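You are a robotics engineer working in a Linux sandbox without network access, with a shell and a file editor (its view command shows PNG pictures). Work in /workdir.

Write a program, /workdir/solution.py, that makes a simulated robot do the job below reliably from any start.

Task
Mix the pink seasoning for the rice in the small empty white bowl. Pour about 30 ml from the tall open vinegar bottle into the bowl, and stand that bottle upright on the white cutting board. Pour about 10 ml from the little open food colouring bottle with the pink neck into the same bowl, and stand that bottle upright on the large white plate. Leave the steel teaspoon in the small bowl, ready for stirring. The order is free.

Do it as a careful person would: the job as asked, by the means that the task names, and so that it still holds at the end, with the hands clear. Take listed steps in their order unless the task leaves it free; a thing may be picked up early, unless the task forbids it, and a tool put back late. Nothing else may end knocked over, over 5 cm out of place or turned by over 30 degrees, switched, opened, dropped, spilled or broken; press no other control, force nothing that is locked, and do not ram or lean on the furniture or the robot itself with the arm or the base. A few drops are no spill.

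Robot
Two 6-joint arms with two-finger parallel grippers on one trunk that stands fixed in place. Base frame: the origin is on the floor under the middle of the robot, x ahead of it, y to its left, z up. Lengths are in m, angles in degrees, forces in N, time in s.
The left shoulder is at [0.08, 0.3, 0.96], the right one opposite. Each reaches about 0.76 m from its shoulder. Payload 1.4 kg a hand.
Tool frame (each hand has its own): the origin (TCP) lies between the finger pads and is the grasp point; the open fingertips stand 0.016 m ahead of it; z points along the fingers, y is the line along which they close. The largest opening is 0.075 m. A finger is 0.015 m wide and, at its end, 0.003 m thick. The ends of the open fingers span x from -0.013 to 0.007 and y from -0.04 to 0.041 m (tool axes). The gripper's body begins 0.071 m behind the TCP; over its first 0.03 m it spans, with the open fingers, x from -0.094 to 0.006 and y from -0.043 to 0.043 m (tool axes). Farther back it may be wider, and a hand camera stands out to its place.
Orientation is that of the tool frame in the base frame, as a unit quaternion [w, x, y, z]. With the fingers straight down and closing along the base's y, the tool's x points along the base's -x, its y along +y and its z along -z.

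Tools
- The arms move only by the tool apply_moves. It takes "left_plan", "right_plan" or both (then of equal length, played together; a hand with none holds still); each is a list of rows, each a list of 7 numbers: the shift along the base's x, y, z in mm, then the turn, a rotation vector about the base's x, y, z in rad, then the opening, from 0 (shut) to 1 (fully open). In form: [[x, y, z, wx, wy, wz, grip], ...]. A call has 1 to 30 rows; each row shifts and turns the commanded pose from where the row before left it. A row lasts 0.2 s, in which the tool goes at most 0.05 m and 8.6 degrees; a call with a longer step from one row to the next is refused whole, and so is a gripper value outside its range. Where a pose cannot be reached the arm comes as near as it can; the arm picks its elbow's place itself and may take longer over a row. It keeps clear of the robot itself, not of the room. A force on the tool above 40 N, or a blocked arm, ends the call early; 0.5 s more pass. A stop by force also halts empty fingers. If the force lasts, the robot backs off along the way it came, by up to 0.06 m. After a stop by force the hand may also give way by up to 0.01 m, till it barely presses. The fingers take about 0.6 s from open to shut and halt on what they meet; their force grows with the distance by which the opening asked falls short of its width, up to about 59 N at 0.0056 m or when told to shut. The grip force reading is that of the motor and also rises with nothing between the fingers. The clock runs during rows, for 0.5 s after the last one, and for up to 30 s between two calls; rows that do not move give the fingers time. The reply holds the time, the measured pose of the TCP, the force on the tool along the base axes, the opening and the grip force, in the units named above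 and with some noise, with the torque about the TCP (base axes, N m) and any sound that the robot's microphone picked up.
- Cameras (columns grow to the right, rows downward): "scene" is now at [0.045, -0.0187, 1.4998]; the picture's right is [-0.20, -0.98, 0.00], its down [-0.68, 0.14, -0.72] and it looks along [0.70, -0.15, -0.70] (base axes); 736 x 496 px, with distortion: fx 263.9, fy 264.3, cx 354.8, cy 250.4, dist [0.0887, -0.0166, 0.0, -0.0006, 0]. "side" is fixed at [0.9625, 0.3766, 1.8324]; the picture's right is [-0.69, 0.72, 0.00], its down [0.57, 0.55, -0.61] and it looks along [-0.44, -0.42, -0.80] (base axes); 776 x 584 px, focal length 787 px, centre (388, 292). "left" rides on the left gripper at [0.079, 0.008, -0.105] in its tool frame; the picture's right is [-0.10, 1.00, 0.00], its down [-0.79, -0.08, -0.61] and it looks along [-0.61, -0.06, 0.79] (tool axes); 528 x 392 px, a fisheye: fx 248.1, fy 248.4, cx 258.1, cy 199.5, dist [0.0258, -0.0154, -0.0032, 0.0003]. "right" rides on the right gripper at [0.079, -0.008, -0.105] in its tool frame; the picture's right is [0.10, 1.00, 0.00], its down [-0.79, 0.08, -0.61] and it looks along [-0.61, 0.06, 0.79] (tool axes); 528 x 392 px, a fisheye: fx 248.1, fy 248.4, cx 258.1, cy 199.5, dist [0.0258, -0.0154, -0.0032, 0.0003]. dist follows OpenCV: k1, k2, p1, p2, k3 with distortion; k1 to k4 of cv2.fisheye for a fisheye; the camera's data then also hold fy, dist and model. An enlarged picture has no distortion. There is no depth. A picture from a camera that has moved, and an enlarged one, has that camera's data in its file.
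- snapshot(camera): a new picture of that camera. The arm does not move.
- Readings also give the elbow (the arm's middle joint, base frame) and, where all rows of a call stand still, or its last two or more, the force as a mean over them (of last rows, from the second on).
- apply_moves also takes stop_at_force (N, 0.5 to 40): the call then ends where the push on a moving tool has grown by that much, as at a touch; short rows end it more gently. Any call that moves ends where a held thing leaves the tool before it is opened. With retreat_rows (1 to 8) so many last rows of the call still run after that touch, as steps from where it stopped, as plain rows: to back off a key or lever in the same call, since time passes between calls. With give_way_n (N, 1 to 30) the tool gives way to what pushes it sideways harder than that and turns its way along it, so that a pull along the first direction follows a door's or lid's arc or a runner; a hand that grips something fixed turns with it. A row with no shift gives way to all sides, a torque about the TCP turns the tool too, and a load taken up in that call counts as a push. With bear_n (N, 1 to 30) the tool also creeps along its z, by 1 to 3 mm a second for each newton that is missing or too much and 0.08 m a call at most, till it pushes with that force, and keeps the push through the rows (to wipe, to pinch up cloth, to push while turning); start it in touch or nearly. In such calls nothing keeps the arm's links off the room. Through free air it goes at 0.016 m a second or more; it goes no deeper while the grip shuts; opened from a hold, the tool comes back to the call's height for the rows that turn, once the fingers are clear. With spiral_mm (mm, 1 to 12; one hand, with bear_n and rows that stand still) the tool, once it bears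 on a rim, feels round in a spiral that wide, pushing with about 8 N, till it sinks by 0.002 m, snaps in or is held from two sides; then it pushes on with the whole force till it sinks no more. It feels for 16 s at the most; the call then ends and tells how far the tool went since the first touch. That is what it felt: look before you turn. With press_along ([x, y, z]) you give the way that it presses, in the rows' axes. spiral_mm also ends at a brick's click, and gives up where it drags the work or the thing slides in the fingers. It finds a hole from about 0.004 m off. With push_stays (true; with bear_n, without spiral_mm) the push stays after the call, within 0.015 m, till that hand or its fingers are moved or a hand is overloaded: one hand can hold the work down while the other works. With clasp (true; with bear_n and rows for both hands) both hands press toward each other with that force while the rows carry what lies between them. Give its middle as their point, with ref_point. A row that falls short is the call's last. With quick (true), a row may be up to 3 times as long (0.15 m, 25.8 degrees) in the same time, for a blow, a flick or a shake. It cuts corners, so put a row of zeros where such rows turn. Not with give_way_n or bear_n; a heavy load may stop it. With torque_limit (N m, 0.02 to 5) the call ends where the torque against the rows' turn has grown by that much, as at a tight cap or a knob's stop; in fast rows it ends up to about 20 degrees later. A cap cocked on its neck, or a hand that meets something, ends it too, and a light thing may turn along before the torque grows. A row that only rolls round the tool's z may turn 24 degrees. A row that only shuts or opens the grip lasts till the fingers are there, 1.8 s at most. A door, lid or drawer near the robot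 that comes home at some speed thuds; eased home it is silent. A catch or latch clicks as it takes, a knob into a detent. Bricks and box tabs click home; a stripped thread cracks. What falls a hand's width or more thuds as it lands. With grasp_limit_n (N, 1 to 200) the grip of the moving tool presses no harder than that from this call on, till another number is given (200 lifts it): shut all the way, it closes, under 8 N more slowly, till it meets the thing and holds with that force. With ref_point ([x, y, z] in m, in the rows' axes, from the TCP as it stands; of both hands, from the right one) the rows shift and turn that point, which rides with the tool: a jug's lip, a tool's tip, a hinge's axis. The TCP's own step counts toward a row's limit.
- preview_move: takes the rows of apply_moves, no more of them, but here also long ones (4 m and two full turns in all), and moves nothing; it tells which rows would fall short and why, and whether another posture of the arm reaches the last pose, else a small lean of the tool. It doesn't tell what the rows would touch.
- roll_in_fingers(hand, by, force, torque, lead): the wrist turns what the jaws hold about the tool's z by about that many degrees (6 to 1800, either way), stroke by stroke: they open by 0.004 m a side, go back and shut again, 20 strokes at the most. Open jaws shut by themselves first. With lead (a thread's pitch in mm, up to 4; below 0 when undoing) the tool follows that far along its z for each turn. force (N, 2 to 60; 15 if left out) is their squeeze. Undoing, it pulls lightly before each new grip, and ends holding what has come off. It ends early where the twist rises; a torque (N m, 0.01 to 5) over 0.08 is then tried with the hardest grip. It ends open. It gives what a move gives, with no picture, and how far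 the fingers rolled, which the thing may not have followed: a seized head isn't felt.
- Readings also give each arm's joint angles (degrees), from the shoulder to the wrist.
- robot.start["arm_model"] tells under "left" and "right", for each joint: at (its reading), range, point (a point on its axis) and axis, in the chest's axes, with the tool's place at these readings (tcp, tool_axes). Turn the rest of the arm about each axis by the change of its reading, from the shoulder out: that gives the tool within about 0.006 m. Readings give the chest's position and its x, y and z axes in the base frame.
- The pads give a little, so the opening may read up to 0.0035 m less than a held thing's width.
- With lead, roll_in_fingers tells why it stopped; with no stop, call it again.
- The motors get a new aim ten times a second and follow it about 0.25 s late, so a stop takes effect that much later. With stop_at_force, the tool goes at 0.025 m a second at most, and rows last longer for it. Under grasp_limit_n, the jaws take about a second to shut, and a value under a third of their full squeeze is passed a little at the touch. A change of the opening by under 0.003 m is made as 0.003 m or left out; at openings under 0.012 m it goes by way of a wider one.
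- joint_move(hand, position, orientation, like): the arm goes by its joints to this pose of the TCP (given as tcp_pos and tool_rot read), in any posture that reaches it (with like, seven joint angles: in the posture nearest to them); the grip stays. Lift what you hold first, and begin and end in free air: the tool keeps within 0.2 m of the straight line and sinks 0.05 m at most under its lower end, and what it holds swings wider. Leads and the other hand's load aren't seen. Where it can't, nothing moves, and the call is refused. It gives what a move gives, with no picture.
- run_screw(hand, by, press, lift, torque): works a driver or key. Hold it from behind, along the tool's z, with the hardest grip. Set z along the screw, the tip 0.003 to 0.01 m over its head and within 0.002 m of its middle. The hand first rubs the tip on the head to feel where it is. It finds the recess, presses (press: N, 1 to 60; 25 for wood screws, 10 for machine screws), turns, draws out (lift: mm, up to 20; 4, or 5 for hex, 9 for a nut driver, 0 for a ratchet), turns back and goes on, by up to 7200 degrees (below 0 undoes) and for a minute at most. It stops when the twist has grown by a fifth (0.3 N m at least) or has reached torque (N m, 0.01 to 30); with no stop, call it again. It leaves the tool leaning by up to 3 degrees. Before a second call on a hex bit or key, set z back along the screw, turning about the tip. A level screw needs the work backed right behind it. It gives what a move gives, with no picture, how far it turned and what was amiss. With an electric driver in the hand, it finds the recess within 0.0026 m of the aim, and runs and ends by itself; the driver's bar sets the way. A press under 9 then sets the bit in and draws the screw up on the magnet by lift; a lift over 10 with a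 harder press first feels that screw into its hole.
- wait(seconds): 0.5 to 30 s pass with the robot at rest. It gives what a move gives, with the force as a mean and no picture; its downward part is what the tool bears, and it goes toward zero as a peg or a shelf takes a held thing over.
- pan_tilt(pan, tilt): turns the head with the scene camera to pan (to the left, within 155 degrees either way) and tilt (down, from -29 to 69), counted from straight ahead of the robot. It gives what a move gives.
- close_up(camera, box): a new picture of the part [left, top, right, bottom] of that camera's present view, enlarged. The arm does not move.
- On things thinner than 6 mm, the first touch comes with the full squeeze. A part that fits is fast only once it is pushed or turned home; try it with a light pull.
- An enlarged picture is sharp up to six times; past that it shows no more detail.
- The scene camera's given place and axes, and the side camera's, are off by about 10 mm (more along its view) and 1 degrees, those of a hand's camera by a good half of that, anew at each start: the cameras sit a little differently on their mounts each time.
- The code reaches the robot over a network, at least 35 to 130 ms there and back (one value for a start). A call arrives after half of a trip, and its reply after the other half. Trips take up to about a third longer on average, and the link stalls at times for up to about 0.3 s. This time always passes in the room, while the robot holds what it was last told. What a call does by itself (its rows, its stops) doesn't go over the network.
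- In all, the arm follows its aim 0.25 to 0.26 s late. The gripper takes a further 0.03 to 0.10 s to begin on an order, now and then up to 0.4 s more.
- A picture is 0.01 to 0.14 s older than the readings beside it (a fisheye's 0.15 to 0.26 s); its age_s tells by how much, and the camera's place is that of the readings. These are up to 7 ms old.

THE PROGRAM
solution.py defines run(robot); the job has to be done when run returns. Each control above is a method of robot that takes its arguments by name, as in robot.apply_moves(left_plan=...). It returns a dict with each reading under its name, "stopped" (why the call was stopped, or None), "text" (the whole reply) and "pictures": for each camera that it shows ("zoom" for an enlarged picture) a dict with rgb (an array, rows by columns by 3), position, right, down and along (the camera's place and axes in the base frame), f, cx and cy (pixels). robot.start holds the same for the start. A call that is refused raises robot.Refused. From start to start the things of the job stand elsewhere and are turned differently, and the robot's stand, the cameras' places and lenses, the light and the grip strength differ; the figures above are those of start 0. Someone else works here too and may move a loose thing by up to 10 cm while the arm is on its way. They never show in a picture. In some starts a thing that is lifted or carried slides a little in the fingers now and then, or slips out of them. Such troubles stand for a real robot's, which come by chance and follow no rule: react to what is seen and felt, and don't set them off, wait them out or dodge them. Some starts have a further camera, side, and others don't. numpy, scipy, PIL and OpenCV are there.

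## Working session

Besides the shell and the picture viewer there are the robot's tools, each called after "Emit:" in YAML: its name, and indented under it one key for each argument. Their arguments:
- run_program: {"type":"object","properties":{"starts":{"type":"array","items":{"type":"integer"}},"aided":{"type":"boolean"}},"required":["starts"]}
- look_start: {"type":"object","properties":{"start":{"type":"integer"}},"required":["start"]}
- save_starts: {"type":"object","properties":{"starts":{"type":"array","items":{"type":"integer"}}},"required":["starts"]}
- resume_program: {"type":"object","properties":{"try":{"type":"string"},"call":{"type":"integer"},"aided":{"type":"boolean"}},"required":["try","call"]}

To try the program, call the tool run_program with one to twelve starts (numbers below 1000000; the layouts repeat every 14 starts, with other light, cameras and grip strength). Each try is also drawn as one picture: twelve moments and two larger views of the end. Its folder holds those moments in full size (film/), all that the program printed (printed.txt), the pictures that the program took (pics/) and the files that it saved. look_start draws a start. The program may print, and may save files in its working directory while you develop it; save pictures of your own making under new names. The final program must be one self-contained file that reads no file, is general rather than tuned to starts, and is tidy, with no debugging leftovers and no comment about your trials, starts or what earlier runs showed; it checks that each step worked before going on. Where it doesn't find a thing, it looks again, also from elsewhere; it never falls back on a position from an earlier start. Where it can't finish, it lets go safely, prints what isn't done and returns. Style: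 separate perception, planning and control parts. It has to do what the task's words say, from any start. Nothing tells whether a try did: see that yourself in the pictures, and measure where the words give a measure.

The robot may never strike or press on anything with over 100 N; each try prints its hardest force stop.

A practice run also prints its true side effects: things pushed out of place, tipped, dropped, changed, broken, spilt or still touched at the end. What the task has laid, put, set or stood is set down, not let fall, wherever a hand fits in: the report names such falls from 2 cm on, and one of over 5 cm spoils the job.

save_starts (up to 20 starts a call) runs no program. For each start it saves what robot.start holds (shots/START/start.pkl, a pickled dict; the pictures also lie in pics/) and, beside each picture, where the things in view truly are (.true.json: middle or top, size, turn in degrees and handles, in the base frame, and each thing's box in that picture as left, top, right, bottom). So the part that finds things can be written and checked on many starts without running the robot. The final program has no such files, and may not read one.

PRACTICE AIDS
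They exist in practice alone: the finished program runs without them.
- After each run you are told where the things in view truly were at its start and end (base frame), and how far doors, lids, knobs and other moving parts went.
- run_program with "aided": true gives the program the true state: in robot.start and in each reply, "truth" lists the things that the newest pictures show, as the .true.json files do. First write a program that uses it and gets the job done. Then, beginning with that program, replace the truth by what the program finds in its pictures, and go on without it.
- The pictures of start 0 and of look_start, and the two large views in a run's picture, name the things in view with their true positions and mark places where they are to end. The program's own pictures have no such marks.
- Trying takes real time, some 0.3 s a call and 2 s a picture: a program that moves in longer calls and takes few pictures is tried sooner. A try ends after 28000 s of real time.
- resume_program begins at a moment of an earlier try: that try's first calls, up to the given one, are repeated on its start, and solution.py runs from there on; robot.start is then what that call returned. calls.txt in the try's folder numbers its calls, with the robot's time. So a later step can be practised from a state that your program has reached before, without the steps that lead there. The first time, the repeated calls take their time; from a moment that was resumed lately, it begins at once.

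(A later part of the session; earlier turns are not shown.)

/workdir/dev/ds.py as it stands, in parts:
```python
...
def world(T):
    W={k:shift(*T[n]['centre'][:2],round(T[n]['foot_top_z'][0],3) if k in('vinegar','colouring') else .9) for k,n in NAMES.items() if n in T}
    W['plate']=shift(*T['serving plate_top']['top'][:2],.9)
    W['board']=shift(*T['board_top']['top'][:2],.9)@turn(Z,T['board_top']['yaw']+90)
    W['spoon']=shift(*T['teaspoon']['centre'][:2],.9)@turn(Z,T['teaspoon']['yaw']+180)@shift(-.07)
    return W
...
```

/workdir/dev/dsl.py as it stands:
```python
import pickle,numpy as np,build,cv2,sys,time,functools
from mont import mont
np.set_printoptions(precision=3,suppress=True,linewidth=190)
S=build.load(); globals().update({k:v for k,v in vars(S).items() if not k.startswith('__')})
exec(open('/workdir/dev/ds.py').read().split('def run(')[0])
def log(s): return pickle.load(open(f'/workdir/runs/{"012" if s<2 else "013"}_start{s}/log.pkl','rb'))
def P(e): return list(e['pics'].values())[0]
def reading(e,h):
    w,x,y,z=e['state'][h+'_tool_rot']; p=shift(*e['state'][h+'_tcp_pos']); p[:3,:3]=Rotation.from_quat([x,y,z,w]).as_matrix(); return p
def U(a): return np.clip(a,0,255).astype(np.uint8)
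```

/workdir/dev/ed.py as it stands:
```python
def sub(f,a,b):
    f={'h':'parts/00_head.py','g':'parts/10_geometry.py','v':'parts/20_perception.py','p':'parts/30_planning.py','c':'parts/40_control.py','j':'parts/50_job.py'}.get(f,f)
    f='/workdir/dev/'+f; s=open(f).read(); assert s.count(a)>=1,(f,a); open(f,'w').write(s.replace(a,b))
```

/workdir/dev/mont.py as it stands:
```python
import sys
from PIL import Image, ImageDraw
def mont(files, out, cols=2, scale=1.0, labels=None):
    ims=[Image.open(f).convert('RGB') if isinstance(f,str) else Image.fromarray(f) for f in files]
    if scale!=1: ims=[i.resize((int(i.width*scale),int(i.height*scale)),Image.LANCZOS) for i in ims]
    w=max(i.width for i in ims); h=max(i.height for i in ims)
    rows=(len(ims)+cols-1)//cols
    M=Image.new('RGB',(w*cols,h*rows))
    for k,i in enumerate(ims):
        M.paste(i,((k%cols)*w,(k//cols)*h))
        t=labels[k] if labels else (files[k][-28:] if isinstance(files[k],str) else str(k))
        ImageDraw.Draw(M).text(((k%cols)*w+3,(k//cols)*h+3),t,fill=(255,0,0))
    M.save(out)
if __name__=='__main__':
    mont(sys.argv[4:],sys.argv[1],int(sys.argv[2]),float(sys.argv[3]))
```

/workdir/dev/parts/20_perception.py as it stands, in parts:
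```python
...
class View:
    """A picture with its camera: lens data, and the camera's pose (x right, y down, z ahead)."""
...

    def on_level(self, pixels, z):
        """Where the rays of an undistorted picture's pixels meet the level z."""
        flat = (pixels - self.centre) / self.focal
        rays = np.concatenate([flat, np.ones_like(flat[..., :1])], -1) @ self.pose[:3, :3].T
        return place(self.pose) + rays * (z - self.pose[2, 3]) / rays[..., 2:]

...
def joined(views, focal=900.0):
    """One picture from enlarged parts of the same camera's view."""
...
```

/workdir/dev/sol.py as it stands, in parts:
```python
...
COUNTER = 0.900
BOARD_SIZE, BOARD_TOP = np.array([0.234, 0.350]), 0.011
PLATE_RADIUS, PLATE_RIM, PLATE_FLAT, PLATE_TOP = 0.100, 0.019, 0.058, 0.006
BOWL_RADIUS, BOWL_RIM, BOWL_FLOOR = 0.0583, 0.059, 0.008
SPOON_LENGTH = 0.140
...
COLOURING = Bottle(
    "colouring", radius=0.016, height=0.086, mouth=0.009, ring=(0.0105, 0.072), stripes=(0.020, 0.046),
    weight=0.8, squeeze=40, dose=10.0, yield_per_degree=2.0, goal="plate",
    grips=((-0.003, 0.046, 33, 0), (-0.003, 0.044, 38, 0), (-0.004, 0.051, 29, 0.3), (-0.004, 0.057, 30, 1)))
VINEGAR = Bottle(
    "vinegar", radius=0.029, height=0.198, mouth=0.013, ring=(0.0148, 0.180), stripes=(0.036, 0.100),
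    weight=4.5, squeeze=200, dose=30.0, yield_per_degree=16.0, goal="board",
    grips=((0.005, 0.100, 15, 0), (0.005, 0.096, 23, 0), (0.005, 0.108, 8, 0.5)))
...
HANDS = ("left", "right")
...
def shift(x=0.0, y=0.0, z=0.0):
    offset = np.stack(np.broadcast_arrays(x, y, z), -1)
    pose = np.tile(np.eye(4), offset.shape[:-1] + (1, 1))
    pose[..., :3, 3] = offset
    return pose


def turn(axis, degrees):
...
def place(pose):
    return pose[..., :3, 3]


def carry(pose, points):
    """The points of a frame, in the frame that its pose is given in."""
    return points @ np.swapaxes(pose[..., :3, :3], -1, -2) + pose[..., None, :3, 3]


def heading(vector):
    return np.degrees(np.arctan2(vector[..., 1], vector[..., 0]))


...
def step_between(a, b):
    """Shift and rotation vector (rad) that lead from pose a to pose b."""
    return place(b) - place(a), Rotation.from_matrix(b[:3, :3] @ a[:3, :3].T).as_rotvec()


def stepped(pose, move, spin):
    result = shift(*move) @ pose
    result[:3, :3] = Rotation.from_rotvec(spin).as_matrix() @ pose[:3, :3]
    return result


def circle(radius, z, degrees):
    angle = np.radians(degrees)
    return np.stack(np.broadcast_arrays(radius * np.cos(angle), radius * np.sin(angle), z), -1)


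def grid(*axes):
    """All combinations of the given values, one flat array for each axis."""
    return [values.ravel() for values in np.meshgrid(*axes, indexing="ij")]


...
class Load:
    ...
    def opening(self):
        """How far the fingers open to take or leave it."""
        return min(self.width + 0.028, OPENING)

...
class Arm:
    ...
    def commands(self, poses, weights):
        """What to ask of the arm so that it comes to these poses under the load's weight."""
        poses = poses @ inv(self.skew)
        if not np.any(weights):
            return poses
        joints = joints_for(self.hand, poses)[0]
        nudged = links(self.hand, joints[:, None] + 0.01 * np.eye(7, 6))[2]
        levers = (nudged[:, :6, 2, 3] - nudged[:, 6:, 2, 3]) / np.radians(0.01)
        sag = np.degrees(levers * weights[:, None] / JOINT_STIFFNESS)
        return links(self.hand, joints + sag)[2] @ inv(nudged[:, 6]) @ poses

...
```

```bash
cd /workdir/dev; grep -l "MOVED at" ../runs/01[23]*/printed.txt; python3 - <<'E'
from dsl import *
T=log(3)[1]['T']
for k in T: print(T[k])
E
cp parts/20_perception.py view_old.py
cat >> parts/20_perception.py <<'E'


# ---- general tools: find a shape roughly in a plan view, then fit its lines exactly ----

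def brightness(view):
    return np.log(view.rgb.mean(-1) + 10)


def tint(view, absorbed):
    """How much darker one colour channel is than both others: green for pink, blue for yellow."""
    others = np.delete(view.rgb, absorbed, -1).min(-1)
    return np.log((others + 30) / (view.rgb[..., absorbed] + 30))


def blurred(image, cells):
    return cv2.GaussianBlur(image, (0, 0), cells)


class PlanView:
    """What a camera sees on one level, laid out as a map of a part of the counter."""

    def __init__(self, view, z, middle, reach, cell):
        self.view, self.z, self.cell = view, z, cell
        self.low = np.subtract(middle, reach)
        x, y = (np.arange(low, high, cell) for low, high in zip(self.low, np.add(middle, reach)))
        self.points = np.stack(np.broadcast_arrays(x[:, None], y, z), -1)
        self.pixels = view.pixels(self.points).astype(np.float32)
        self.inside = view.shows(self.pixels)

    def of(self, image):
        return cv2.remap(image, self.pixels, None, cv2.INTER_LINEAR, borderMode=cv2.BORDER_REPLICATE)

    def best_match(self, evidence, points, weights, turns=(0,)):
        """The score and pose at which weighted points of a shape gather the most evidence."""
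        half = int(norm(points[:, :2], axis=1).max() / self.cell) + 2
        evidence = np.where(self.inside, evidence, 0).astype(np.float32)
        best = -np.inf, None
        for angle in turns:
            kernel = np.zeros((2 * half + 1,) * 2, np.float32)
            cells = np.rint(carry(turn(Z, angle), points)[:, :2] / self.cell).astype(int) + half
            np.add.at(kernel, tuple(cells.T), weights / np.abs(weights).sum())
            score = cv2.filter2D(evidence, -1, kernel, borderType=cv2.BORDER_CONSTANT)
            index = np.unravel_index(score.argmax(), score.shape)
            if score[index] > best[0]:
                best = score[index], shift(*self.points[index][:2], COUNTER) @ turn(Z, angle)
        return best


@dataclass
class Lines:
    """Lines on a thing, in its frame: points and their directions.

    With a width they are stripes brighter than both sides; without, edges brighter on the left.
    """
    points: np.ndarray
    directions: np.ndarray
    width: float = 0.0
    contrast: float = 0.03

    @staticmethod
    def arcs(radius, z, degrees, *look):
        return Lines(circle(radius, z, degrees), circle(1, 0, degrees + 90), *look)


def trace(view, image, lines, pose, reach):
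    """Looks across each point of the lines: where the line truly is, its normal, and if it was found."""
    points = carry(pose, lines.points)
    pixels = view.pixels(points)
    along = view.pixels(points + 1e-4 * lines.directions @ pose[:3, :3].T) - pixels
    scale = norm(view.pixels(points + 1e-4 * view.pose[:3, 1]) - pixels, axis=-1, keepdims=True) / 1e-4
    normals = along[:, ::-1] * [-1, 1] / norm(along, axis=-1, keepdims=True) * scale
    step = 0.0002
    side = max(int(lines.width / step), 4)
    offsets = np.arange(-int(reach / step) - side, int(reach / step) + side + 1) * step
    across = pixels[:, None] + normals[:, None] * offsets[:, None]
    values = map_coordinates(image, (across[..., 1], across[..., 0]), order=1, mode="nearest")
    values = gaussian_filter1d(values, side / 3, axis=1)
    before, middle, after = values[:, :-2 * side], values[:, side:-side], values[:, 2 * side:]
    response = middle - np.maximum(before, after) if lines.width else before - after
    offsets = offsets[side:-side]
    best = (response * (1 - 0.4 * (offsets / reach) ** 2)).argmax(1)
    near = np.abs(offsets - offsets[best, None]) < side * step
    peak = np.maximum(response - 0.6 * response[np.arange(len(best)), best, None], 0) * near + 1e-12
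    offset = (peak * offsets).sum(1) / peak.sum(1)
    found = (response[np.arange(len(best)), best] > lines.contrast) & view.shows(pixels)
    return pixels + normals * offset[:, None], normals / scale ** 2, found


def nudged(pose, change):
    """The pose shifted (m) and turned (degrees) in its own frame."""
    return pose @ stepped(np.eye(4), change[:3], np.radians(change[3:]))


def fit_lines(view, image, lines_at, start, spread, reaches, expected=None):
    """Fits a thing's pose to its lines. Gives the pose and, for each point, whether it was seen.

    The spread tells how far each of the six freedoms may plausibly lie from the expected pose.
    """
    expected = start if expected is None else expected
    move, spin = step_between(np.eye(4), inv(expected) @ start)
    spread = np.asarray(spread, float)
    change = np.r_[move, np.degrees(spin)] / np.maximum(spread, 1e-9) * (spread > 0)
    for reach in reaches:
        pose = nudged(expected, change * spread)
        lines = lines_at(pose)
        targets, normals, found = trace(view, image, lines, pose, reach)

        def misses(values):
            pixels = view.pixels(carry(nudged(expected, values * spread), lines.points))
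            return ((pixels - targets) * normals).sum(-1) * found

        def errors(values):
            miss = misses(values) / (reach / 5)
            return np.r_[miss / np.sqrt(1 + miss ** 2) * reach / 5 / 0.0003, values]

        change = least_squares(errors, change, max_nfev=15).x
    return nudged(expected, change * spread), found & (np.abs(misses(change)) < reaches[-1] / 2)
E
python3 - <<'E'
from ed import sub
sub('v','''    def on_level(self''','''    def shows(self, pixels):
        return ((pixels > 1) & (pixels < np.subtract(self.rgb.shape[1::-1], 2))).all(-1)

    def on_level(self''')
sub('p','nudged = links','nudged = links') if 0 else None
sub('c','nudged','moved')
E
cat > q6.py <<'E'
from dsl import *
def fingertips(views):
    """Pixels of both fingertips in two pictures that differ only in the opening."""
    first, second = (blurred(brightness(view), 1) for view in views)
    change = first - second - np.median(first - second)
    tips = []
    for darker in (-change, change):
        mask = cv2.morphologyEx((darker > 0.45).astype(np.uint8), cv2.MORPH_OPEN, np.ones((3, 3), np.uint8))
        _, labels, stats, _ = cv2.connectedComponentsWithStats(mask)
        parts = sorted((k for k in range(1, len(stats)) if stats[k, 4] > mask.size / 300), key=lambda k: stats[k, 1])[:2]
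        tips += sorted((np.nonzero(labels[stats[k, 1]:stats[k, 1] + 5] == k)[1].mean(), stats[k, 1]) for k in parts)
    return np.array(tips, float)
out={};ims=[]
for s in range(14):
    L=log(s); E=[e for e in L if e['tag'] in('cal1','cal2')]
    for h,ee in zip(HANDS,(E[:2],E[2:])):
        V=[View(P(e)) for e in ee]; t=fingertips(V); w=[e['state'][h+'_width'] for e in ee]
        nom=inv(reading(ee[0],h))@V[0].pose
        pts=np.array([(.006,sg*(x/2+.002),.0155) for x in w for sg in(-1,1)])
        v=V[0]
        def f(p): v.pose=nudged(nom,p*[.007,.007,.007,.7,.7,.7]); return np.r_[(v.pixels(pts)-t).ravel()/1.,p]
        r=least_squares(f,np.zeros(6)); print(s,h,v.focal.round(),w,(r.x*[7,7,7,.7,.7,.7]).round(1),r.fun[:8].round(1))
        out[s,h]=(t,w,nom,v.focal,v.centre)
        if s%3==0:
          for k in range(4):
            im=U(V[k//2].rgb); x,y=t[k].round().astype(int); c=cv2.resize(np.pad(im,((20,20),(20,20),(0,0)))[y+5:y+45,x:x+40],None,fx=3,fy=3,interpolation=cv2.INTER_NEAREST); cv2.circle(c,(61,46),2,(255,0,0),-1); ims.append(c)
pickle.dump(out,open('tips.pkl','wb')); mont(ims,'../view/a.png',8)
E
python3 q6.py
```

```text
{'name': 'rice vinegar bottle', 'centre': [0.547, -0.33, 0.999], 'size': [0.058, 0.058, 0.198], 'yaw': -12.0, 'tilt': 0, 'foot_top_z': [0.9, 1.098]}
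{'name': 'small rice bowl', 'centre': [0.524, -0.128, 0.93], 'size': [0.118, 0.115, 0.061], 'yaw': 158.0, 'tilt': 0, 'foot_top_z': [0.9, 0.961]}
{'name': 'board', 'top': [0.765, -0.02, 0.911], 'size': [0.35, 0.234], 'yaw': -88.0}
{'name': 'food colouring bottle', 'centre': [0.546, 0.04, 0.943], 'size': [0.032, 0.032, 0.086], 'yaw': -7.0, 'tilt': 0, 'foot_top_z': [0.9, 0.986]}
{'name': 'serving plate', 'top': [0.445, 0.232, 0.906], 'size': [0.117, 0.117], 'yaw': 112.0}
{'name': 'teaspoon', 'centre': [0.418, -0.164, 0.907], 'size': [0.14, 0.029, 0.014], 'yaw': -89.0, 'tilt': 0, 'foot_top_z': [0.9, 0.914], 'handles': [[0.417, -0.145, 0.907]]}
{'name': 'serving plate', 'centre': [0.445, 0.232, 0.91], 'size': [0.2, 0.197, 0.02], 'yaw': 112.0, 'tilt': 0, 'foot_top_z': [0.9, 0.92]}
{'name': 'vinegar cap', 'centre': [0.5, -0.4, 0.908], 'size': [0.032, 0.032, 0.016], 'yaw': -90.0, 'tilt': 0, 'foot_top_z': [0.9, 0.916]}
{'name': 'right unit drawer', 'centre': [0.577, -0.3, 0.78], 'handles': [[0.332, -0.3, 0.797]], 'moves': 'slides', 'axis': [-1.0, 0.0, 0.0], 'now': 0.0, 'shut_open': [0.0, 0.475]}
{'name': 'colouring cap', 'centre': [0.6, 0.33, 0.908], 'size': [0.024, 0.024, 0.016], 'yaw': -90.0, 'tilt': 0, 'foot_top_z': [0.9, 0.916]}
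{'name': 'right middle cupboard door', 'centre': [0.379, 0.176, 0.51], 'handles': [[0.332, 0.364, 0.747]], 'moves': 'turns', 'axis': [0.0, 0.0, 1.0], 'pivot': [0.37, -0.048, 0.509], 'now': 0.0, 'shut_open': [0.0, 108.0]}
0 left [411. 411.] [0.0751, 0.0306] [-6.1 -1.3  5.2  0.  -0.3  0.3] [ 0.  -0.1 -0.4 -0.  -0.2 -0.1  0.6  0.3]
0 right [412. 412.] [0.0751, 0.0302] [-2.1  1.  11.7 -0.1 -0.2  0.1] [ 0.1 -0.1 -0.5 -0.  -0.2  0.   0.6  0.1]
1 left [420. 420.] [0.0749, 0.03] [ 2.5  6.8  5.7 -0.1  0.4  0.9] [ 1.4 -1.7  0.3 -0.5 -2.   1.4  0.4  0.7]
1 right [418. 418.] [0.0749, 0.03] [-6.3 -3.7 16.1  0.   0.1 -0.2] [ 0.5  0.6  0.   2.2 -0.5  0.5 -0.1 -3.3]
2 left [413. 413.] [0.075, 0.0297] [ 2.6 -1.1  0.4  0.   0.   0.3] [ 0.4 -0.1 -0.3  0.4 -0.8  0.2  0.8 -0.5]
2 right [412. 412.] [0.075, 0.0306] [ 0.9 -4.4 -6.   0.1 -0.  -0.2] [-0.   0.4 -0.4  0.5 -0.3 -0.1  0.7 -0.8]
3 left [418. 418.] [0.075, 0.0302] [ 3.6 -0.9  1.5  0.   0.2  0.4] [ 0.4 -0.6  0.  -0.1 -0.7  0.5  0.2  0.2]
3 right [418. 418.] [0.075, 0.0295] [ 0.5  1.2 -6.  -0.   0.1 -0.1] [ 0.1 -0.2 -0.   0.1 -0.4  0.5  0.3 -0.3]
4 left [416. 416.] [0.075, 0.0305] [ 0.6 -1.3  9.7  0.   0.   0.4] [ 0.4 -0.  -0.2  0.3 -0.6 -0.2  0.4 -0.1]
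4 right [416. 416.] [0.075, 0.0297] [ 2.9 -1.5  4.6  0.1  0.1 -0.5] [ 0.2  0.  -0.4 -0.2 -0.5  0.4  0.8 -0.3]
5 left [411. 411.] [0.0749, 0.0304] [ 0.5 -3.6  6.1  0.1  0.1 -0. ] [ 0.4  0.2 -0.2  0.1 -0.7 -0.3  0.5 -0.1]
5 right [412. 412.] [0.0749, 0.0296] [-5.7 -0.6  0.3  0.  -0.1 -0.1] [ 0.3  0.1 -0.1  0.2 -0.6  0.   0.3 -0.4]
6 left [415. 415.] [0.0751, 0.0303] [-3.   2.9 -4.2 -0.1 -0.1  0.2] [ 0.2  0.2 -0.1  0.2 -0.5 -0.3  0.4 -0. ]
6 right [413. 413.] [0.0751, 0.0296] [-1.7  1.4  8.9 -0.1 -0.1  0. ] [ 0.2  0.4 -0.3  0.5 -0.4 -0.4  0.5 -0.4]
7 left [422. 422.] [0.0749, 0.0304] [-5.8  3.7  4.8 -0.1 -0.1  0. ] [ 0.4 -0.1 -0.2 -0.  -0.6  0.1  0.4  0. ]
7 right [418. 418.] [0.0749, 0.0294] [-6.2 -1.9 13.8  0.  -0.2  0.1] [ 0.3 -0.1 -0.3 -0.  -0.4  0.1  0.4  0. ]
8 left [411. 411.] [0.075, 0.0302] [-2.8  1.9 -8.4 -0.  -0.2  0.4] [-0.2 -0.4 -0.2 -0.2 -0.2  0.1  0.6  0.5]
8 right [412. 412.] [0.075, 0.0302] [-2.2 -4.8 -1.8  0.1 -0.   0.1] [ 0.1  0.3 -0.1  0.5 -0.4 -0.4  0.3 -0.5]
9 left [414. 414.] [0.075, 0.0301] [-1.4  0.6 -3.2  0.  -0.1  0.6] [ 0.1 -0.3 -0.2  0.1 -0.5 -0.3  0.6  0.4]
9 right [412. 412.] [0.075, 0.0301] [-1.8 -0.2 -2.5  0.  -0.  -0.1] [ 0.   0.1 -0.1 -0.2 -0.2 -0.2  0.2  0.3]
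10 left [415. 415.] [0.0749, 0.0301] [-1.7  4.1 -1.  -0.1 -0.1  0.3] [ 0.   0.2 -0.1  0.1 -0.2 -0.6  0.3  0.3]
10 right [416. 416.] [0.0749, 0.0294] [-0.5 -1.8 -7.3  0.1  0.1 -0.1] [ 0.1  0.3  0.   0.6 -0.4 -0.   0.2 -0.9]
11 left [418. 418.] [0.075, 0.0304] [-2.  -2.2 -2.   0.1 -0.1  0.3] [ 0.1 -0.2 -0.2  0.1 -0.4  0.1  0.5  0.1]
11 right [416. 416.] [0.075, 0.0301] [-0.9 -1.4  1.   0.1 -0.1 -0.3] [ 0.   0.1 -0.3 -0.2 -0.2  0.1  0.5  0. ]
12 left [413. 413.] [0.075, 0.0305] [ 1.3  7.2 -4.8 -0.1  0.   0.3] [ 0.2 -0.2 -0.1  0.1 -0.7  0.1  0.5  0.1]
12 right [414. 414.] [0.075, 0.0297] [ -5.1   1.1 -14.8  -0.   -0.1   0.2] [ 0.1 -0.1  0.2  0.  -0.6 -0.1  0.3  0.2]
13 left [420. 420.] [0.0749, 0.0296] [ 1.7 -0.7 -5.   0.   0.1 -0.1] [ 0.4  0.1 -0.2 -0.2 -0.9 -0.1  0.7  0.2]
13 right [418. 418.] [0.0749, 0.0302] [ 0.8  0.5 -1.4 -0.   0.1  0. ] [ 0.3 -0.2 -0.1  0.1 -0.6  0.4  0.3 -0.2]
```

View /workdir/view/a.png

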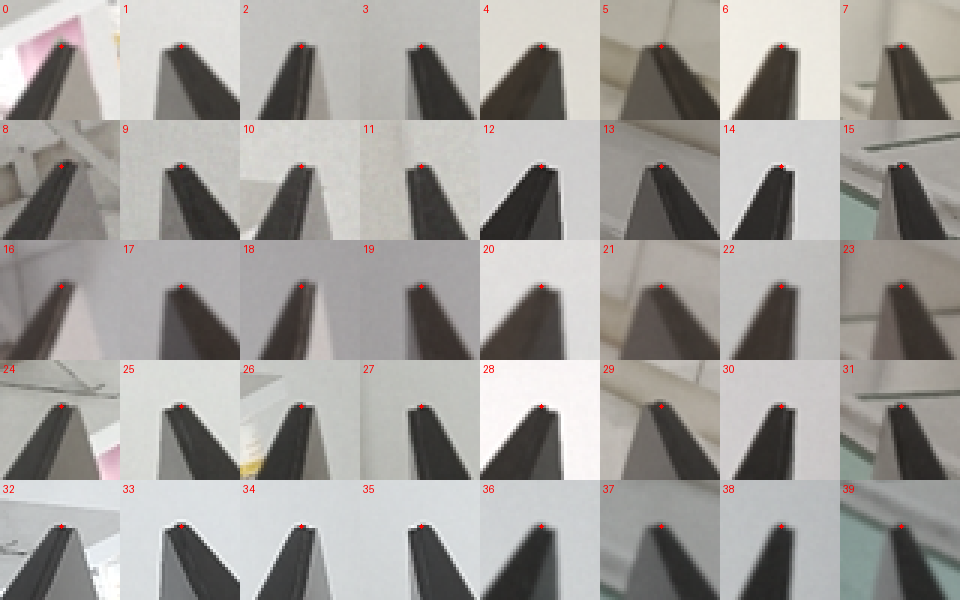

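```bash
cd /workdir/dev; cat >> parts/20_perception.py <<'E'


# ---- the things, as the scene camera sees them ----

WORK_MIDDLE, WORK_REACH = (0.64, 0.0), (0.36, 0.60)
FLAT_SPREAD = (0.02, 0.02, 0, 0, 0, 10)


def rim_lines(radius, z):
    return Lines.arcs(radius, z, np.arange(0, 360, 4.0))


def board_lines():
    x, y = BOARD_SIZE / 2
    part = np.linspace(-0.85, 0.85, 24)
    sides = [(turn(Z, angle), out, long) for angle, out, long in ((0, x, y), (90, y, x), (180, x, y), (270, y, x))]
    points = [carry(side, place(shift(out, part * long, BOARD_TOP))) for side, out, long in sides]
    return Lines(np.concatenate(points), np.repeat([side[:3, 1] for side, _, _ in sides], len(part), 0))


OUTLINES = {"bowl": rim_lines(BOWL_RADIUS, BOWL_RIM), "plate": rim_lines(PLATE_RADIUS, PLATE_RIM),
            "board": board_lines()}


def find_outline(view, name, middle, reach):
    """A white thing, by its outline. Gives its pose and how much of the outline was seen."""
    lines, light = OUTLINES[name], brightness(view)
    plan = PlanView(view, COUNTER + lines.points[0, 2], middle, np.add(reach, np.abs(lines.points).max()), 0.002)
    relief = blurred(plan.of(light), 0.8) - blurred(plan.of(light), 3)
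    inward = np.cross([0, 0, 1], lines.directions) * 0.003
    _, pose = plan.best_match(np.tanh(relief / 0.025), np.r_[lines.points + inward, lines.points - inward],
                              np.repeat([1.0, -1.0], len(inward)),
                              np.arange(-90, 90, 2.5) if name == "board" else (0,))
    pose, seen = fit_lines(view, light, lambda _: lines, pose, FLAT_SPREAD, (0.008, 0.004))
    return pose, seen.mean()


def bottle_lines(bottle, eye):
    """The label's two stripes, as far as they face the eye, and the neck ring; 24 points each."""
    def lines_at(pose):
        local = carry(inv(pose), eye[None])[0]
        half = np.degrees(np.arccos(min(bottle.radius / norm(local[:2]), 0.9))) - 10
        facing = heading(local) + np.linspace(-half, half, 24)
        return Lines.arcs(np.repeat([bottle.radius, bottle.radius, bottle.ring[0]], 24),
                          np.repeat([*bottle.stripes, bottle.ring[1]], 24),
                          np.r_[facing, facing, np.arange(0, 360, 15)], 0.003, 0.05)
    return lines_at


def find_ring(view, bottle, middle, reach):
    """A bottle that stands on the counter's level, by its neck ring and stripes."""
    colour = tint(view, bottle.absorbs)
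    radius, height = bottle.ring
    plan = PlanView(view, COUNTER + height, middle, np.add(reach, 0.03), 0.001)
    thin = cv2.morphologyEx(blurred(plan.of(colour), 0.8), cv2.MORPH_TOPHAT, np.ones((9, 9), np.uint8))
    round_about = np.arange(0, 360, 10)
    points = np.r_[circle(radius, 0, round_about), circle(radius - 0.006, 0, round_about),
                   circle(radius + 0.006, 0, round_about)]
    score, pose = plan.best_match(np.tanh(thin / 0.2), points, np.repeat([1, -0.5, -0.5], len(round_about)))
    pose, seen = fit_lines(view, colour, bottle_lines(bottle, place(view.pose)), pose,
                           (0.02, 0.02, 0, 0, 0, 0), (0.003,))
    return pose, score, seen.reshape(3, -1).mean(1)


def find_cap(view, absorbed, radius, middle, reach):
    plan = PlanView(view, COUNTER + 0.012, middle, np.add(reach, 0.03), 0.002)
    round_about = np.arange(0, 360, 15)
    points = np.concatenate([circle(r, 0, round_about) for r in (0.3 * radius, 0.8 * radius, radius + 0.012)])
    score, pose = plan.best_match(np.tanh(np.maximum(plan.of(tint(view, absorbed)), 0) / 0.4), points,
                                  np.repeat([1, 1, -2], len(round_about)))
    return pose, score


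def spoon_shape():
    """Points on the spoon (+1) and round it (-1), about its middle."""
    x, y = grid(np.arange(-0.012, SPOON_LENGTH + 0.012, 0.001), np.arange(-0.026, 0.0261, 0.001))
    scoop = (np.hypot((x - 0.022) / 0.022, y / 0.0145) - 1) * 0.0145
    handle = np.hypot(x - np.clip(x, 0.04, SPOON_LENGTH - 0.003), y) - 0.003
    outside = np.minimum(scoop, handle)
    weights = np.where(outside < 0, np.where(scoop < 0, 1.0, 2.0), 0.0)
    around = (outside > 0.003) & (outside < 0.010)
    weights[around] = -weights.sum() / around.sum()
    return place(shift(x - SPOON_LENGTH / 2, y))[weights != 0], weights[weights != 0]


def find_spoon(view, middle, reach, turns=range(0, 360, 5)):
    """The spoon on the counter, by its glints and dark reflections on an even grey ground."""
    plan = PlanView(view, COUNTER + 0.006, middle, np.add(reach, SPOON_LENGTH / 2 + 0.015), 0.0015)
    rgb = plan.of(view.rgb)
    ground = cv2.medianBlur(rgb.astype(np.uint8), 31).astype(np.float32)
    level = ground.mean(-1) + 10
    contrast = blurred(np.tanh(np.abs(blurred(rgb, 0.6) - ground).max(-1) / level / 0.1), 0.8)
    coloured = np.abs(ground / level[..., None] - np.median(ground / level[..., None], (0, 1))).max(-1) > 0.06
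    score, pose = plan.best_match(np.where(coloured, 0.5, contrast), *spoon_shape(), turns)
    return pose @ shift(-SPOON_LENGTH / 2), score
E
python3 - <<'E'
from ed import sub
sub('h','''    stripes: tuple        # heights of the label's two stripes
''','''    stripes: tuple        # heights of the label's two stripes
    absorbs: int          # the colour channel in which ring and stripes are dark
''')
sub('h','weight=0.8,','absorbs=1, weight=0.8,')
sub('h','weight=4.5,','absorbs=2, weight=4.5,')
E
cat > q7.py <<'E'
from dsl import *
def surveys(L):
    for i,e in enumerate(L[:-1]):
        if e['args'].get('camera')=='scene' and e['name']=='close_up' and L[i+1]['tag']==e['tag'] and L[i+1]['args'].get('camera')=='scene' and e['args']['box'][0]<L[i+1]['args']['box'][0]: yield e['tag'],joined([View(P(e)),View(P(L[i+1]))]),L[i+1]['T']
if __name__=='__main__':
  for s in range(14):
    tag,v,T=next(surveys(log(s))); W=world(T); t=time.time(); o=[]
    def d(p,k): return '%3.0f,%3.0f'%tuple((place(p)-place(W[k]))[:2]*1000)
    for n in OUTLINES: p,q=find_outline(v,n,WORK_MIDDLE,WORK_REACH); o.append(f'{n[:3]} {d(p,n)} {q:.2f}')
    for B in(COLOURING,VINEGAR): p,q,r=find_ring(v,B,WORK_MIDDLE,WORK_REACH); o.append(f'{B.name[:3]} {d(p,B.name)} {q:.2f} {r.round(1)}')
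    for n,a,r in(('pink cap',1,.012),('yellow cap',2,.016)): p,q=find_cap(v,a,r,WORK_MIDDLE,WORK_REACH); o.append(f'{d(p,n)} {q:.2f}')
    p,q=find_spoon(v,WORK_MIDDLE,WORK_REACH); o.append(f"sp {d(p,'spoon')} {(heading(p[:3,0])-heading(W['spoon'][:3,0])+180)%360-180:.0f} {q:.2f}")
    print(s,'|'.join(o),round(time.time()-t,1))
E
python3 q7.py
```

```text
0 bow -15, 14 0.91|pla -15, 11 1.00|boa -345,-318 0.49|col -23, 13 0.34 [0. 0. 1.]|vin -24, 17 0.39 [0.  0.1 0.6]|-22,  8 0.31|-22, 26 0.47|sp -10, 20 2 0.25 2.9
1 bow   6,  5 0.61|pla  -5,  6 1.00|boa -316,-349 0.50|col  -2,  4 0.35 [0. 0. 1.]|vin  14,  2 0.46 [0. 0. 1.]| -8, 10 0.31| 12,  2 0.43|sp   3,  1 3 0.30 2.8
2 bow   3,  8 0.51|pla   4, 12 0.58|boa -327,-339 0.52|col   2, 10 0.32 [0. 0. 1.]|vin   6,  5 0.45 [0. 0. 1.]|  6, 14 0.29|  0, 10 0.45|sp  -1,  6 0 0.25 3.0
3 bow  -4, -8 0.94|pla  -0,-13 1.00|boa -329,-346 0.53|col  -7,-11 0.32 [0. 0. 1.]|vin  -7, -2 0.41 [0.  0.  0.7]| -8,-18 0.32| -6, -2 0.48|sp  -2, -8 4 0.32 3.1
4 bow   1,  9 0.96|pla   3,  8 1.00|boa -329,-327 0.52|col   1,  7 0.34 [0. 0. 1.]|vin  -4, 15 0.34 [0.  0.  0.7]| -4,  6 0.34| -4, 18 0.47|sp  -3, 11 1 0.27 3.0
5 bow   4,  8 0.59|pla   3,  9 0.72|boa  24, 27 0.56|col   2,  8 0.28 [0.  0.1 1. ]|vin   5,  3 0.48 [0. 0. 1.]|  0,  8 0.25|  0, -2 0.24|sp 443,554 -22 0.22 3.0
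6 bow 416,-106 0.44|pla   8,-12 0.81|boa -322,-373 0.53|col   8,-16 0.34 [0. 0. 1.]|vin  16,-22 0.46 [0. 0. 1.]|  8,-16 0.33|  6,-20 0.48|sp   9,-15 -2 0.30 3.0
7 bow -10,  8 0.94|pla  -6,  3 1.00|boa -338,-326 0.51|col -15,  5 0.31 [0. 0. 1.]|vin -16, 12 0.39 [0.  0.1 0.8]|-12,  0 0.32|-14, 16 0.48|sp  -7,  5 3 0.25 3.0
8 bow 195,532 0.34|pla   5, 20 0.42|boa -272,-405 0.50|col  10, 13 0.30 [0. 0. 1.]|vin   6,  1 0.48 [0. 0. 1.]| 10, 22 0.27|  0,  2 0.46|sp  -2,  7 0 0.28 3.1
9 bow -10,-14 0.96|pla -13,-19 0.99|boa -330,-364 0.50|col -12,-15 0.34 [0.  0.  0.9]|vin  -7,-10 0.44 [0.  0.  0.9]|-22,-24 0.31| -4,-14 0.48|sp  -6,-15 -1 0.31 3.1
10 bow   1, -3 0.77|pla  -7, -5 0.98|boa   2, 15 0.54|col  -5, -5 0.37 [0. 0. 1.]|vin   9, -8 0.46 [0. 0. 1.]|-16, -4 0.35|  2, -6 0.47|sp  -3, -6 -1 0.30 3.0
11 bow -15,-11 0.93|pla -19,-15 0.99|boa -325,-363 0.50|col -17,-13 0.35 [0. 0. 1.]|vin  -9,-11 0.45 [0.  0.2 1. ]|-26,-20 0.32|-14,-12 0.48|sp 706,-54 -16 0.33 2.9
12 bow 183,427 0.40|pla  23,-17 0.56|boa -315,-384 0.49|col  21,-19 0.35 [0. 0. 1.]|vin  30,-27 0.46 [0. 0. 1.]| 28,-18 0.36| 20,-32 0.47|sp  26,-22 -4 0.28 3.0
13 bow  26,  4 0.53|pla  19,  4 0.89|boa -300,-354 0.52|col  22,  4 0.31 [0. 0. 1.]|vin  29, -2 0.41 [0.  0.  0.9]| 14,  2 0.31| 32,  0 0.39|sp  24,  1 0 0.30 3.1
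```

```bash
cd /workdir/dev; cat > q8.py <<'E'
from q7 import *
ims=[]
for s in (8,12):
    tag,v,T=next(surveys(log(s))); light=brightness(v)
    plan=PlanView(v,.911,(.65,.02),(.3,.4),.0012); ims.append(U(plan.of(v.rgb))[::-1,::-1].copy())
    relief=blurred(plan.of(light),1.3)-blurred(plan.of(light),5); ims.append(np.repeat(U(128+127*np.tanh(relief/.025))[::-1,::-1,None],3,2))
mont(ims,'../view/a.png',2,.9)
E
python3 q8.py
```

```text
(no output)
```

View /workdir/view/a.png

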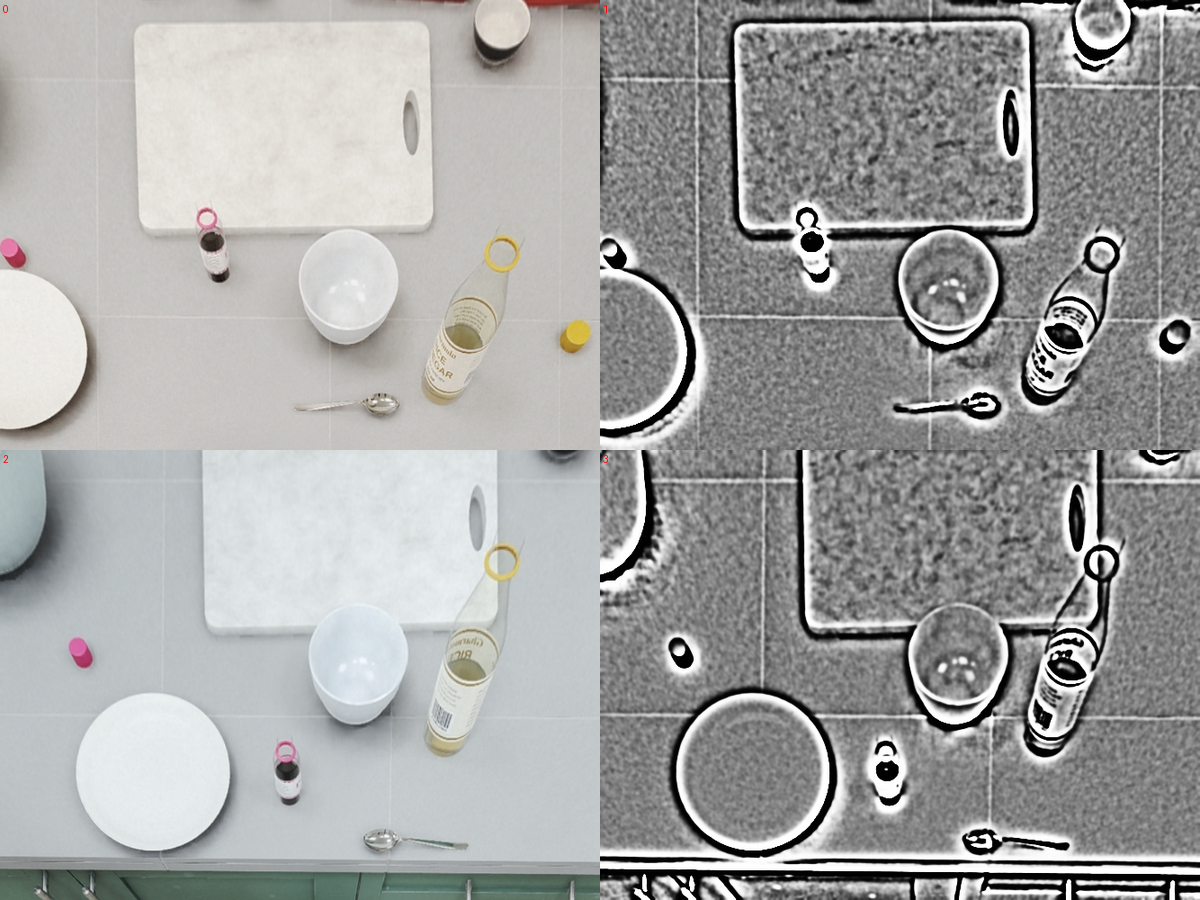

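```bash
cd /workdir/dev; python3 - <<'E'
from ed import sub
sub('h','BOARD_SIZE, BOARD_TOP = np.array([0.234, 0.350]), 0.011','BOARD_SIZE, BOARD_TOP = np.array([0.268, 0.385]), 0.011')
sub('v','''    def __init__(self, view, z, middle, reach, cell):
        self.view, self.z, self.cell = view, z, cell
        self.low = np.subtract(middle, reach)
        x, y = (np.arange(low, high, cell) for low, high in zip(self.low, np.add(middle, reach)))
        self.points = np.stack(np.broadcast_arrays(x[:, None], y, z), -1)
''','''    def __init__(self, view, z, area, margin, cell):
        self.cell = cell
        x, y = (np.arange(low - margin, high + margin, cell) for low, high in area.T)
        self.points = np.stack(np.broadcast_arrays(x[:, None], y, z), -1)
        self.searched = ((self.points[..., :2] >= area[0]) & (self.points[..., :2] <= area[1])).all(-1)
''')
sub('v','''            index = np.unravel_index(score.argmax(), score.shape)
''','''            index = np.unravel_index(np.where(self.searched, score, -1).argmax(), score.shape)
''')
sub('v','''WORK_MIDDLE, WORK_REACH = (0.64, 0.0), (0.36, 0.60)
FLAT_SPREAD = (0.02, 0.02, 0, 0, 0, 10)
''','''WORK_AREA = np.array([(0.30, -0.55), (0.86, 0.55)])


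def area_round(pose, reach):
    return place(pose)[:2] + np.array([[-reach], [reach]])
''')
sub('v','middle, reach):','area):')
sub('v','middle, reach, turns','area, turns')
sub('v','middle, np.add(reach, np.abs(lines.points).max()), 0.002','area, norm(lines.points[0]) + 0.05, 0.002')
sub('v','middle, np.add(reach, 0.03)','area, 0.03')
sub('v','middle, np.add(reach, SPOON_LENGTH / 2 + 0.015)','area, SPOON_LENGTH / 2 + 0.015')
sub('v','''    lines, light = OUTLINES[name], brightness(view)
''','''    lines, light = OUTLINES[name], brightness(view)
    if name == "bowl":
        light += 2 * np.log((view.rgb[..., 2] + 10) / (view.rgb[..., 0] + 10))
''')
sub('v','pose, FLAT_SPREAD, (0.008, 0.004))','pose, (0.03, 0.03, 0.02, 0, 0, 10), (0.008, 0.004))')
sub('v','contrast: float = 0.03','contrast: float = 0.02')
E
cat > q7.py <<'E'
from dsl import *
def surveys(L):
    for i,e in enumerate(L[:-1]):
        if e['args'].get('camera')=='scene' and e['name']=='close_up' and L[i+1]['tag']==e['tag'] and L[i+1]['args'].get('camera')=='scene' and e['args']['box'][0]<L[i+1]['args']['box'][0]: yield e['tag'],joined([View(P(e)),View(P(L[i+1]))]),L[i+1]['T']
if __name__=='__main__':
  for s in range(14):
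    tag,v,T=next(surveys(log(s))); W=world(T); t=time.time(); o=[]
    def d(p,k,n=2): return ','.join('%3.0f'%x for x in (place(p)-place(W[k]))[:n]*1000)
    p,q=find_outline(v,'plate',WORK_AREA); a=v.pose[:3,2]; v.pose=shift(*(-a*(p[2,3]-.9)/a[2]))@v.pose; o.append('%3.0f'%((p[2,3]-.9)*1000))
    for n in OUTLINES: p,q=find_outline(v,n,WORK_AREA); o.append(f'{n[:3]} {d(p,n,3)} {q:.2f}')
    for B in(COLOURING,VINEGAR): p,q,r=find_ring(v,B,WORK_AREA); o.append(f'{B.name[:3]} {d(p,B.name)} {q:.2f} {r.round(1)}')
    p,q=find_spoon(v,WORK_AREA); o.append(f"sp {d(p,'spoon')} {(heading(p[:3,0])-heading(W['spoon'][:3,0])+180)%360-180:.0f} {q:.2f}")
    print(s,'|'.join(o),round(time.time()-t,1))
E
python3 q7.py
```

```text
0   4|bow  -8, 13, -8 0.92|pla -14, 11, -2 1.00|boa -327,-296,  1 0.50|col -23, 14 0.34 [0. 0. 1.]|vin -24, 19 0.37 [0.  0.1 0.6]|sp -10, 21 2 0.25 2.5
1   6|bow  -2,  9,  9 0.96|pla  -3,  4, -1 1.00|boa  -1, 12,  0 0.56|col  -1,  4 0.35 [0. 0. 1.]|vin  13,  6 0.45 [0.  0.  0.9]|sp   5,  3 3 0.31 2.5
2  12|bow   0,  9,  5 0.87|pla   4,  6,  4 0.99|boa -310,-301, 11 0.53|col   2,  7 0.32 [0. 0. 1.]|vin   2, 13 0.42 [0.  0.  0.8]|sp   2,  5 0 0.25 2.4
3  -3|bow  -4, -9,  0 0.94|pla   3,-10, -5 1.00|boa -314,-330,  1 0.55|col  -7,-11 0.32 [0. 0. 1.]|vin  -6, -4 0.41 [0.  0.  0.8]|sp  -2, -9 4 0.32 2.5
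4   3|bow   1,  9, -0 0.96|pla   7,  9, -4 1.00|boa -328,-278, 32 0.51|col   1,  7 0.34 [0. 0. 1.]|vin  -5, 17 0.33 [0.  0.1 0.7]|sp  -2, 13 1 0.27 2.5
5   7|bow  -0,  7,  6 0.96|pla   0,  3,  5 0.99|boa -305,-315,  3 0.55|col   1,  6 0.28 [0.  0.1 1. ]|vin   4,  9 0.47 [0.  0.1 0.9]|sp 439,548 -22 0.22 2.5
6   7|bow  -0,-15, 12 0.94|pla   9,-18,  2 1.00|boa   9,-18,  0 0.64|col   8,-16 0.33 [0. 0. 1.]|vin  13,-19 0.45 [0. 0. 1.]|sp  11,-16 -2 0.31 2.6
7  -1|bow  -9,  7, -1 0.96|pla  -8,  3,  3 1.00|boa -321,-311, -1 0.52|col -14,  5 0.31 [0. 0. 1.]|vin -16, 11 0.40 [0.  0.2 0.8]|sp  -6,  6 3 0.25 2.6
8   3|bow 186,519,  9 0.56|pla -18, -3, 36 0.34|boa -311,-328, -1 0.58|col   9, 12 0.31 [0. 0. 1.]|vin   6,  2 0.48 [0. 0. 1.]|sp  -1,  7 0 0.28 2.5
9  -6|bow -17,-15,  8 0.96|pla -16,-18,  3 0.99|boa -335,-355, -3 0.50|col -13,-15 0.34 [0.  0.  0.8]|vin  -6,-13 0.44 [0. 0. 1.]|sp  -8,-16 -1 0.31 2.5
10   7|bow  -2, -3,  1 0.94|pla  -3, -6, -3 1.00|boa -309,-332,  0 0.42|col  -5, -6 0.37 [0. 0. 1.]|vin   7, -4 0.45 [0.  0.1 0.9]|sp  -1, -6 -1 0.31 2.4
11  -0|bow -18,-11,  3 0.94|pla -19,-15, -0 0.99|boa -309,-344,  1 0.50|col -17,-13 0.35 [0. 0. 1.]|vin  -9,-11 0.45 [0.  0.2 1. ]|sp -15,-13 -1 0.30 2.6
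12  11|bow  10,-21, 16 0.97|pla  25,-21,  2 1.00|boa  32,-27,  1 0.89|col  22,-20 0.36 [0. 0. 1.]|vin  26,-23 0.45 [0. 0. 1.]|sp  30,-19 -4 0.28 2.6
13   3|bow  15,  5, 14 0.93|pla  20,  3, -1 0.99|boa  29,  4,  0 0.85|col  21,  4 0.31 [0. 0. 1.]|vin  29, -1 0.40 [0.  0.  0.9]|sp  24, -0 0 0.30 2.7
```

```bash
cd /workdir/dev; cat > q9.py <<'E'
from q7 import *
for s in range(14):
    tag,v,T=next(surveys(log(s))); W=world(T); light=brightness(v)
    pb,q=find_outline(v,'bowl',area_round(W['bowl'],.05)); off=shift(*(place(pb)-place(W['bowl'])))
    p,seen=fit_lines(v,light,lambda _:OUTLINES['plate'],off@W['plate'],(.03,.03,.03,0,0,0),(.02,.008,.004))
    off=shift(*(place(p)-place(W['plate'])))
    b=off@W['board']; L=OUTLINES['board']; t,n,f=trace(v,light,L,b,.025)
    m=((t-v.pixels(carry(b,L.points)))*n).sum(-1)
    q=carry(inv(b),v.on_level(t,b[2,3]+.011)).reshape(4,24,3); ed=[np.median(q[k,:,k%2]) for k in range(4)]
    print(s,(place(off)*1000).round(),seen.mean().round(2),'bowl z',round((pb[2,3]-.9)*1000),np.round(ed,3),'size',round(ed[0]-ed[2],3),round(ed[1]-ed[3],3))
E
python3 q9.py
```

```text
0 [ -6.  16. -11.] 1.0 bowl z 2 [ 0.12   0.188 -0.137 -0.188] size 0.257 0.376
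1 [-7.  5.  4.] 1.0 bowl z 15 [ 0.14   0.198 -0.131 -0.183] size 0.271 0.381
2 [-4.  7. 13.] 1.0 bowl z 17 [ 0.131  0.191 -0.139 -0.186] size 0.27 0.377
3 [  7.  -9. -11.] 1.0 bowl z -3 [ 0.127  0.188 -0.134 -0.191] size 0.261 0.379
4 [ 4.  9. -1.] 1.0 bowl z 1 [ 0.124  0.191 -0.136 -0.185] size 0.259 0.375
5 [-1.  7.  6.] 1.0 bowl z 14 [ 0.134  0.192 -0.129 -0.188] size 0.264 0.379
6 [  5. -16.   6.] 1.0 bowl z 19 [ 0.135  0.188 -0.139 -0.194] size 0.273 0.382
7 [-3.  5. -4.] 1.0 bowl z -1 [ 0.127  0.19  -0.135 -0.186] size 0.262 0.376
8 [-9.  8. 23.] 0.98 bowl z 27 [ 0.132  0.19  -0.135 -0.187] size 0.267 0.377
9 [ -4. -14. -12.] 1.0 bowl z 3 [ 0.139  0.191 -0.127 -0.193] size 0.265 0.383
10 [-8. -5.  2.] 0.98 bowl z 9 [ 0.126  0.195 -0.13  -0.183] size 0.256 0.378
11 [-10.  -9. -10.] 1.0 bowl z 3 [ 0.13   0.188 -0.129 -0.194] size 0.259 0.382
12 [ 16. -21.  11.] 1.0 bowl z 27 [ 0.142  0.186 -0.129 -0.199] size 0.271 0.385
13 [18.  3.  2.] 0.99 bowl z 18 [ 0.144  0.194 -0.125 -0.19 ] size 0.269 0.384
```

```bash
cd /workdir/dev; python3 - <<'E'
from ed import sub
sub('h','np.array([0.268, 0.385])','np.array([0.264, 0.380])')
sub('v','''    plan = PlanView(view, COUNTER + lines.points[0, 2], area, norm(lines.points[0]) + 0.05, 0.002)
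''','''    size = norm(lines.points[0, :2])
    plan = PlanView(view, COUNTER + lines.points[0, 2], area, size + 0.05, 0.001 + size / 45)
''')
sub('v','* 0.003\n    _, pose','* 1.5 * plan.cell\n    _, pose')
sub('v','(0.03, 0.03, 0.02, 0, 0, 10), (0.008, 0.004))','(0.03, 0.03, 0.03, 0, 0, 10), (4 * plan.cell, 0.005))')
E
python3 q7.py | cut -c1-100; cat > q10.py <<'E'
from q7 import *
ims=[]
for s in (5,3,12):
    tag,v,T=next(surveys(log(s))); W=world(T)
    for B in (COLOURING,VINEGAR):
        p,q,r=find_ring(v,B,WORK_AREA); L=bottle_lines(B,place(v.pose))(p); u=v.pixels(carry(p,L.points)); c=u.mean(0).astype(int); h=50 if B is COLOURING else 110; k=300/(2*h)
        im=cv2.resize(U(v.rgb)[c[1]-h:c[1]+h,c[0]-h:c[0]+h],(300,300),interpolation=cv2.INTER_CUBIC)
        for x in (u-c+h+.5)*k: cv2.circle(im,tuple(x.astype(int)),1,(0,0,255),-1)
        ims.append(im)
    c=v.pixels(place(W['spoon']@shift(.07))).astype(int); ims.append(cv2.resize(U(v.rgb)[c[1]-110:c[1]+110,c[0]-110:c[0]+110],(300,300)))
    print(find_spoon(v,area_round(W['spoon']@shift(.07),.04))[1])
mont(ims,'../view/a.png',3)
E
python3 q10.py
```

```text
0   4|bow  -8, 13, -9 0.90|pla -38,  0, 22 0.17|boa  -9, 15,-20 0.96|col -23, 14 0.34 [0. 0. 1.]|vin
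1   6|bow  -2,  9,  9 0.94|pla  -3,  4, -1 1.00|boa   2, 12,  0 0.78|col  -1,  4 0.35 [0. 0. 1.]|vin
2  13|bow   1,  9,  4 0.84|pla   9,  8, -2 0.99|boa  11, 10, -5 0.89|col   2,  7 0.31 [0. 0. 1.]|vin
3   1|bow  -1, -9, -3 0.92|pla   3,-12, -5 1.00|boa  -8,-11,  0 0.27|col  -7,-11 0.32 [0. 0. 1.]|vin
4   7|bow   4,  9, -4 0.94|pla   1,  4,  4 1.00|boa  13, 11,-15 0.86|col   2,  6 0.34 [0. 0. 1.]|vin
5  10|bow   1,  7,  5 0.92|pla  -1,  2,  7 0.98|boa   3,  7,  0 0.67|col   1,  5 0.28 [0. 0. 1.]|vin
6   5|bow  -1,-15, 13 0.91|pla   2,-23, 11 1.00|boa  -0,-19,  4 0.70|col   8,-16 0.34 [0. 0. 1.]|vin
7  -3|bow -12,  7,  2 0.93|pla  -7,  5,  0 1.00|boa  -3,  7, -7 0.97|col -14,  5 0.31 [0. 0. 1.]|vin
8  23|bow   3, 10,  5 0.93|pla   8,  4,  5 0.98|boa   9, 12,  0 0.53|col   6,  7 0.30 [0. 0. 1.]|vin
9  -9|bow -20,-15, 12 0.96|pla -14,-15, -0 0.99|boa  -8,-16,  0 0.90|col -14,-14 0.34 [0.  0.  0.9]|
10   7|bow  -2, -3,  2 0.94|pla  -5, -7, -1 0.98|boa -13,  0, -0 0.66|col  -5, -6 0.37 [0. 0. 1.]|vi
11  -7|bow -23,-11,  9 0.93|pla -18,-10, -2 0.99|boa -19, -9,  0 0.49|col -19,-10 0.35 [0. 0. 1.]|vi
12  21|bow  18,-21,  7 0.94|pla  28,-24,  0 1.00|boa  31,-26, -2 0.89|col  22,-21 0.36 [0. 0. 1.]|vi
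13  10|bow  21,  5,  8 0.92|pla  19, -2,  2 0.98|boa  26,  1,  0 0.54|col  20,  3 0.31 [0. 0. 1.]|vi
0.19089448
0.31747192
0.27741307
```

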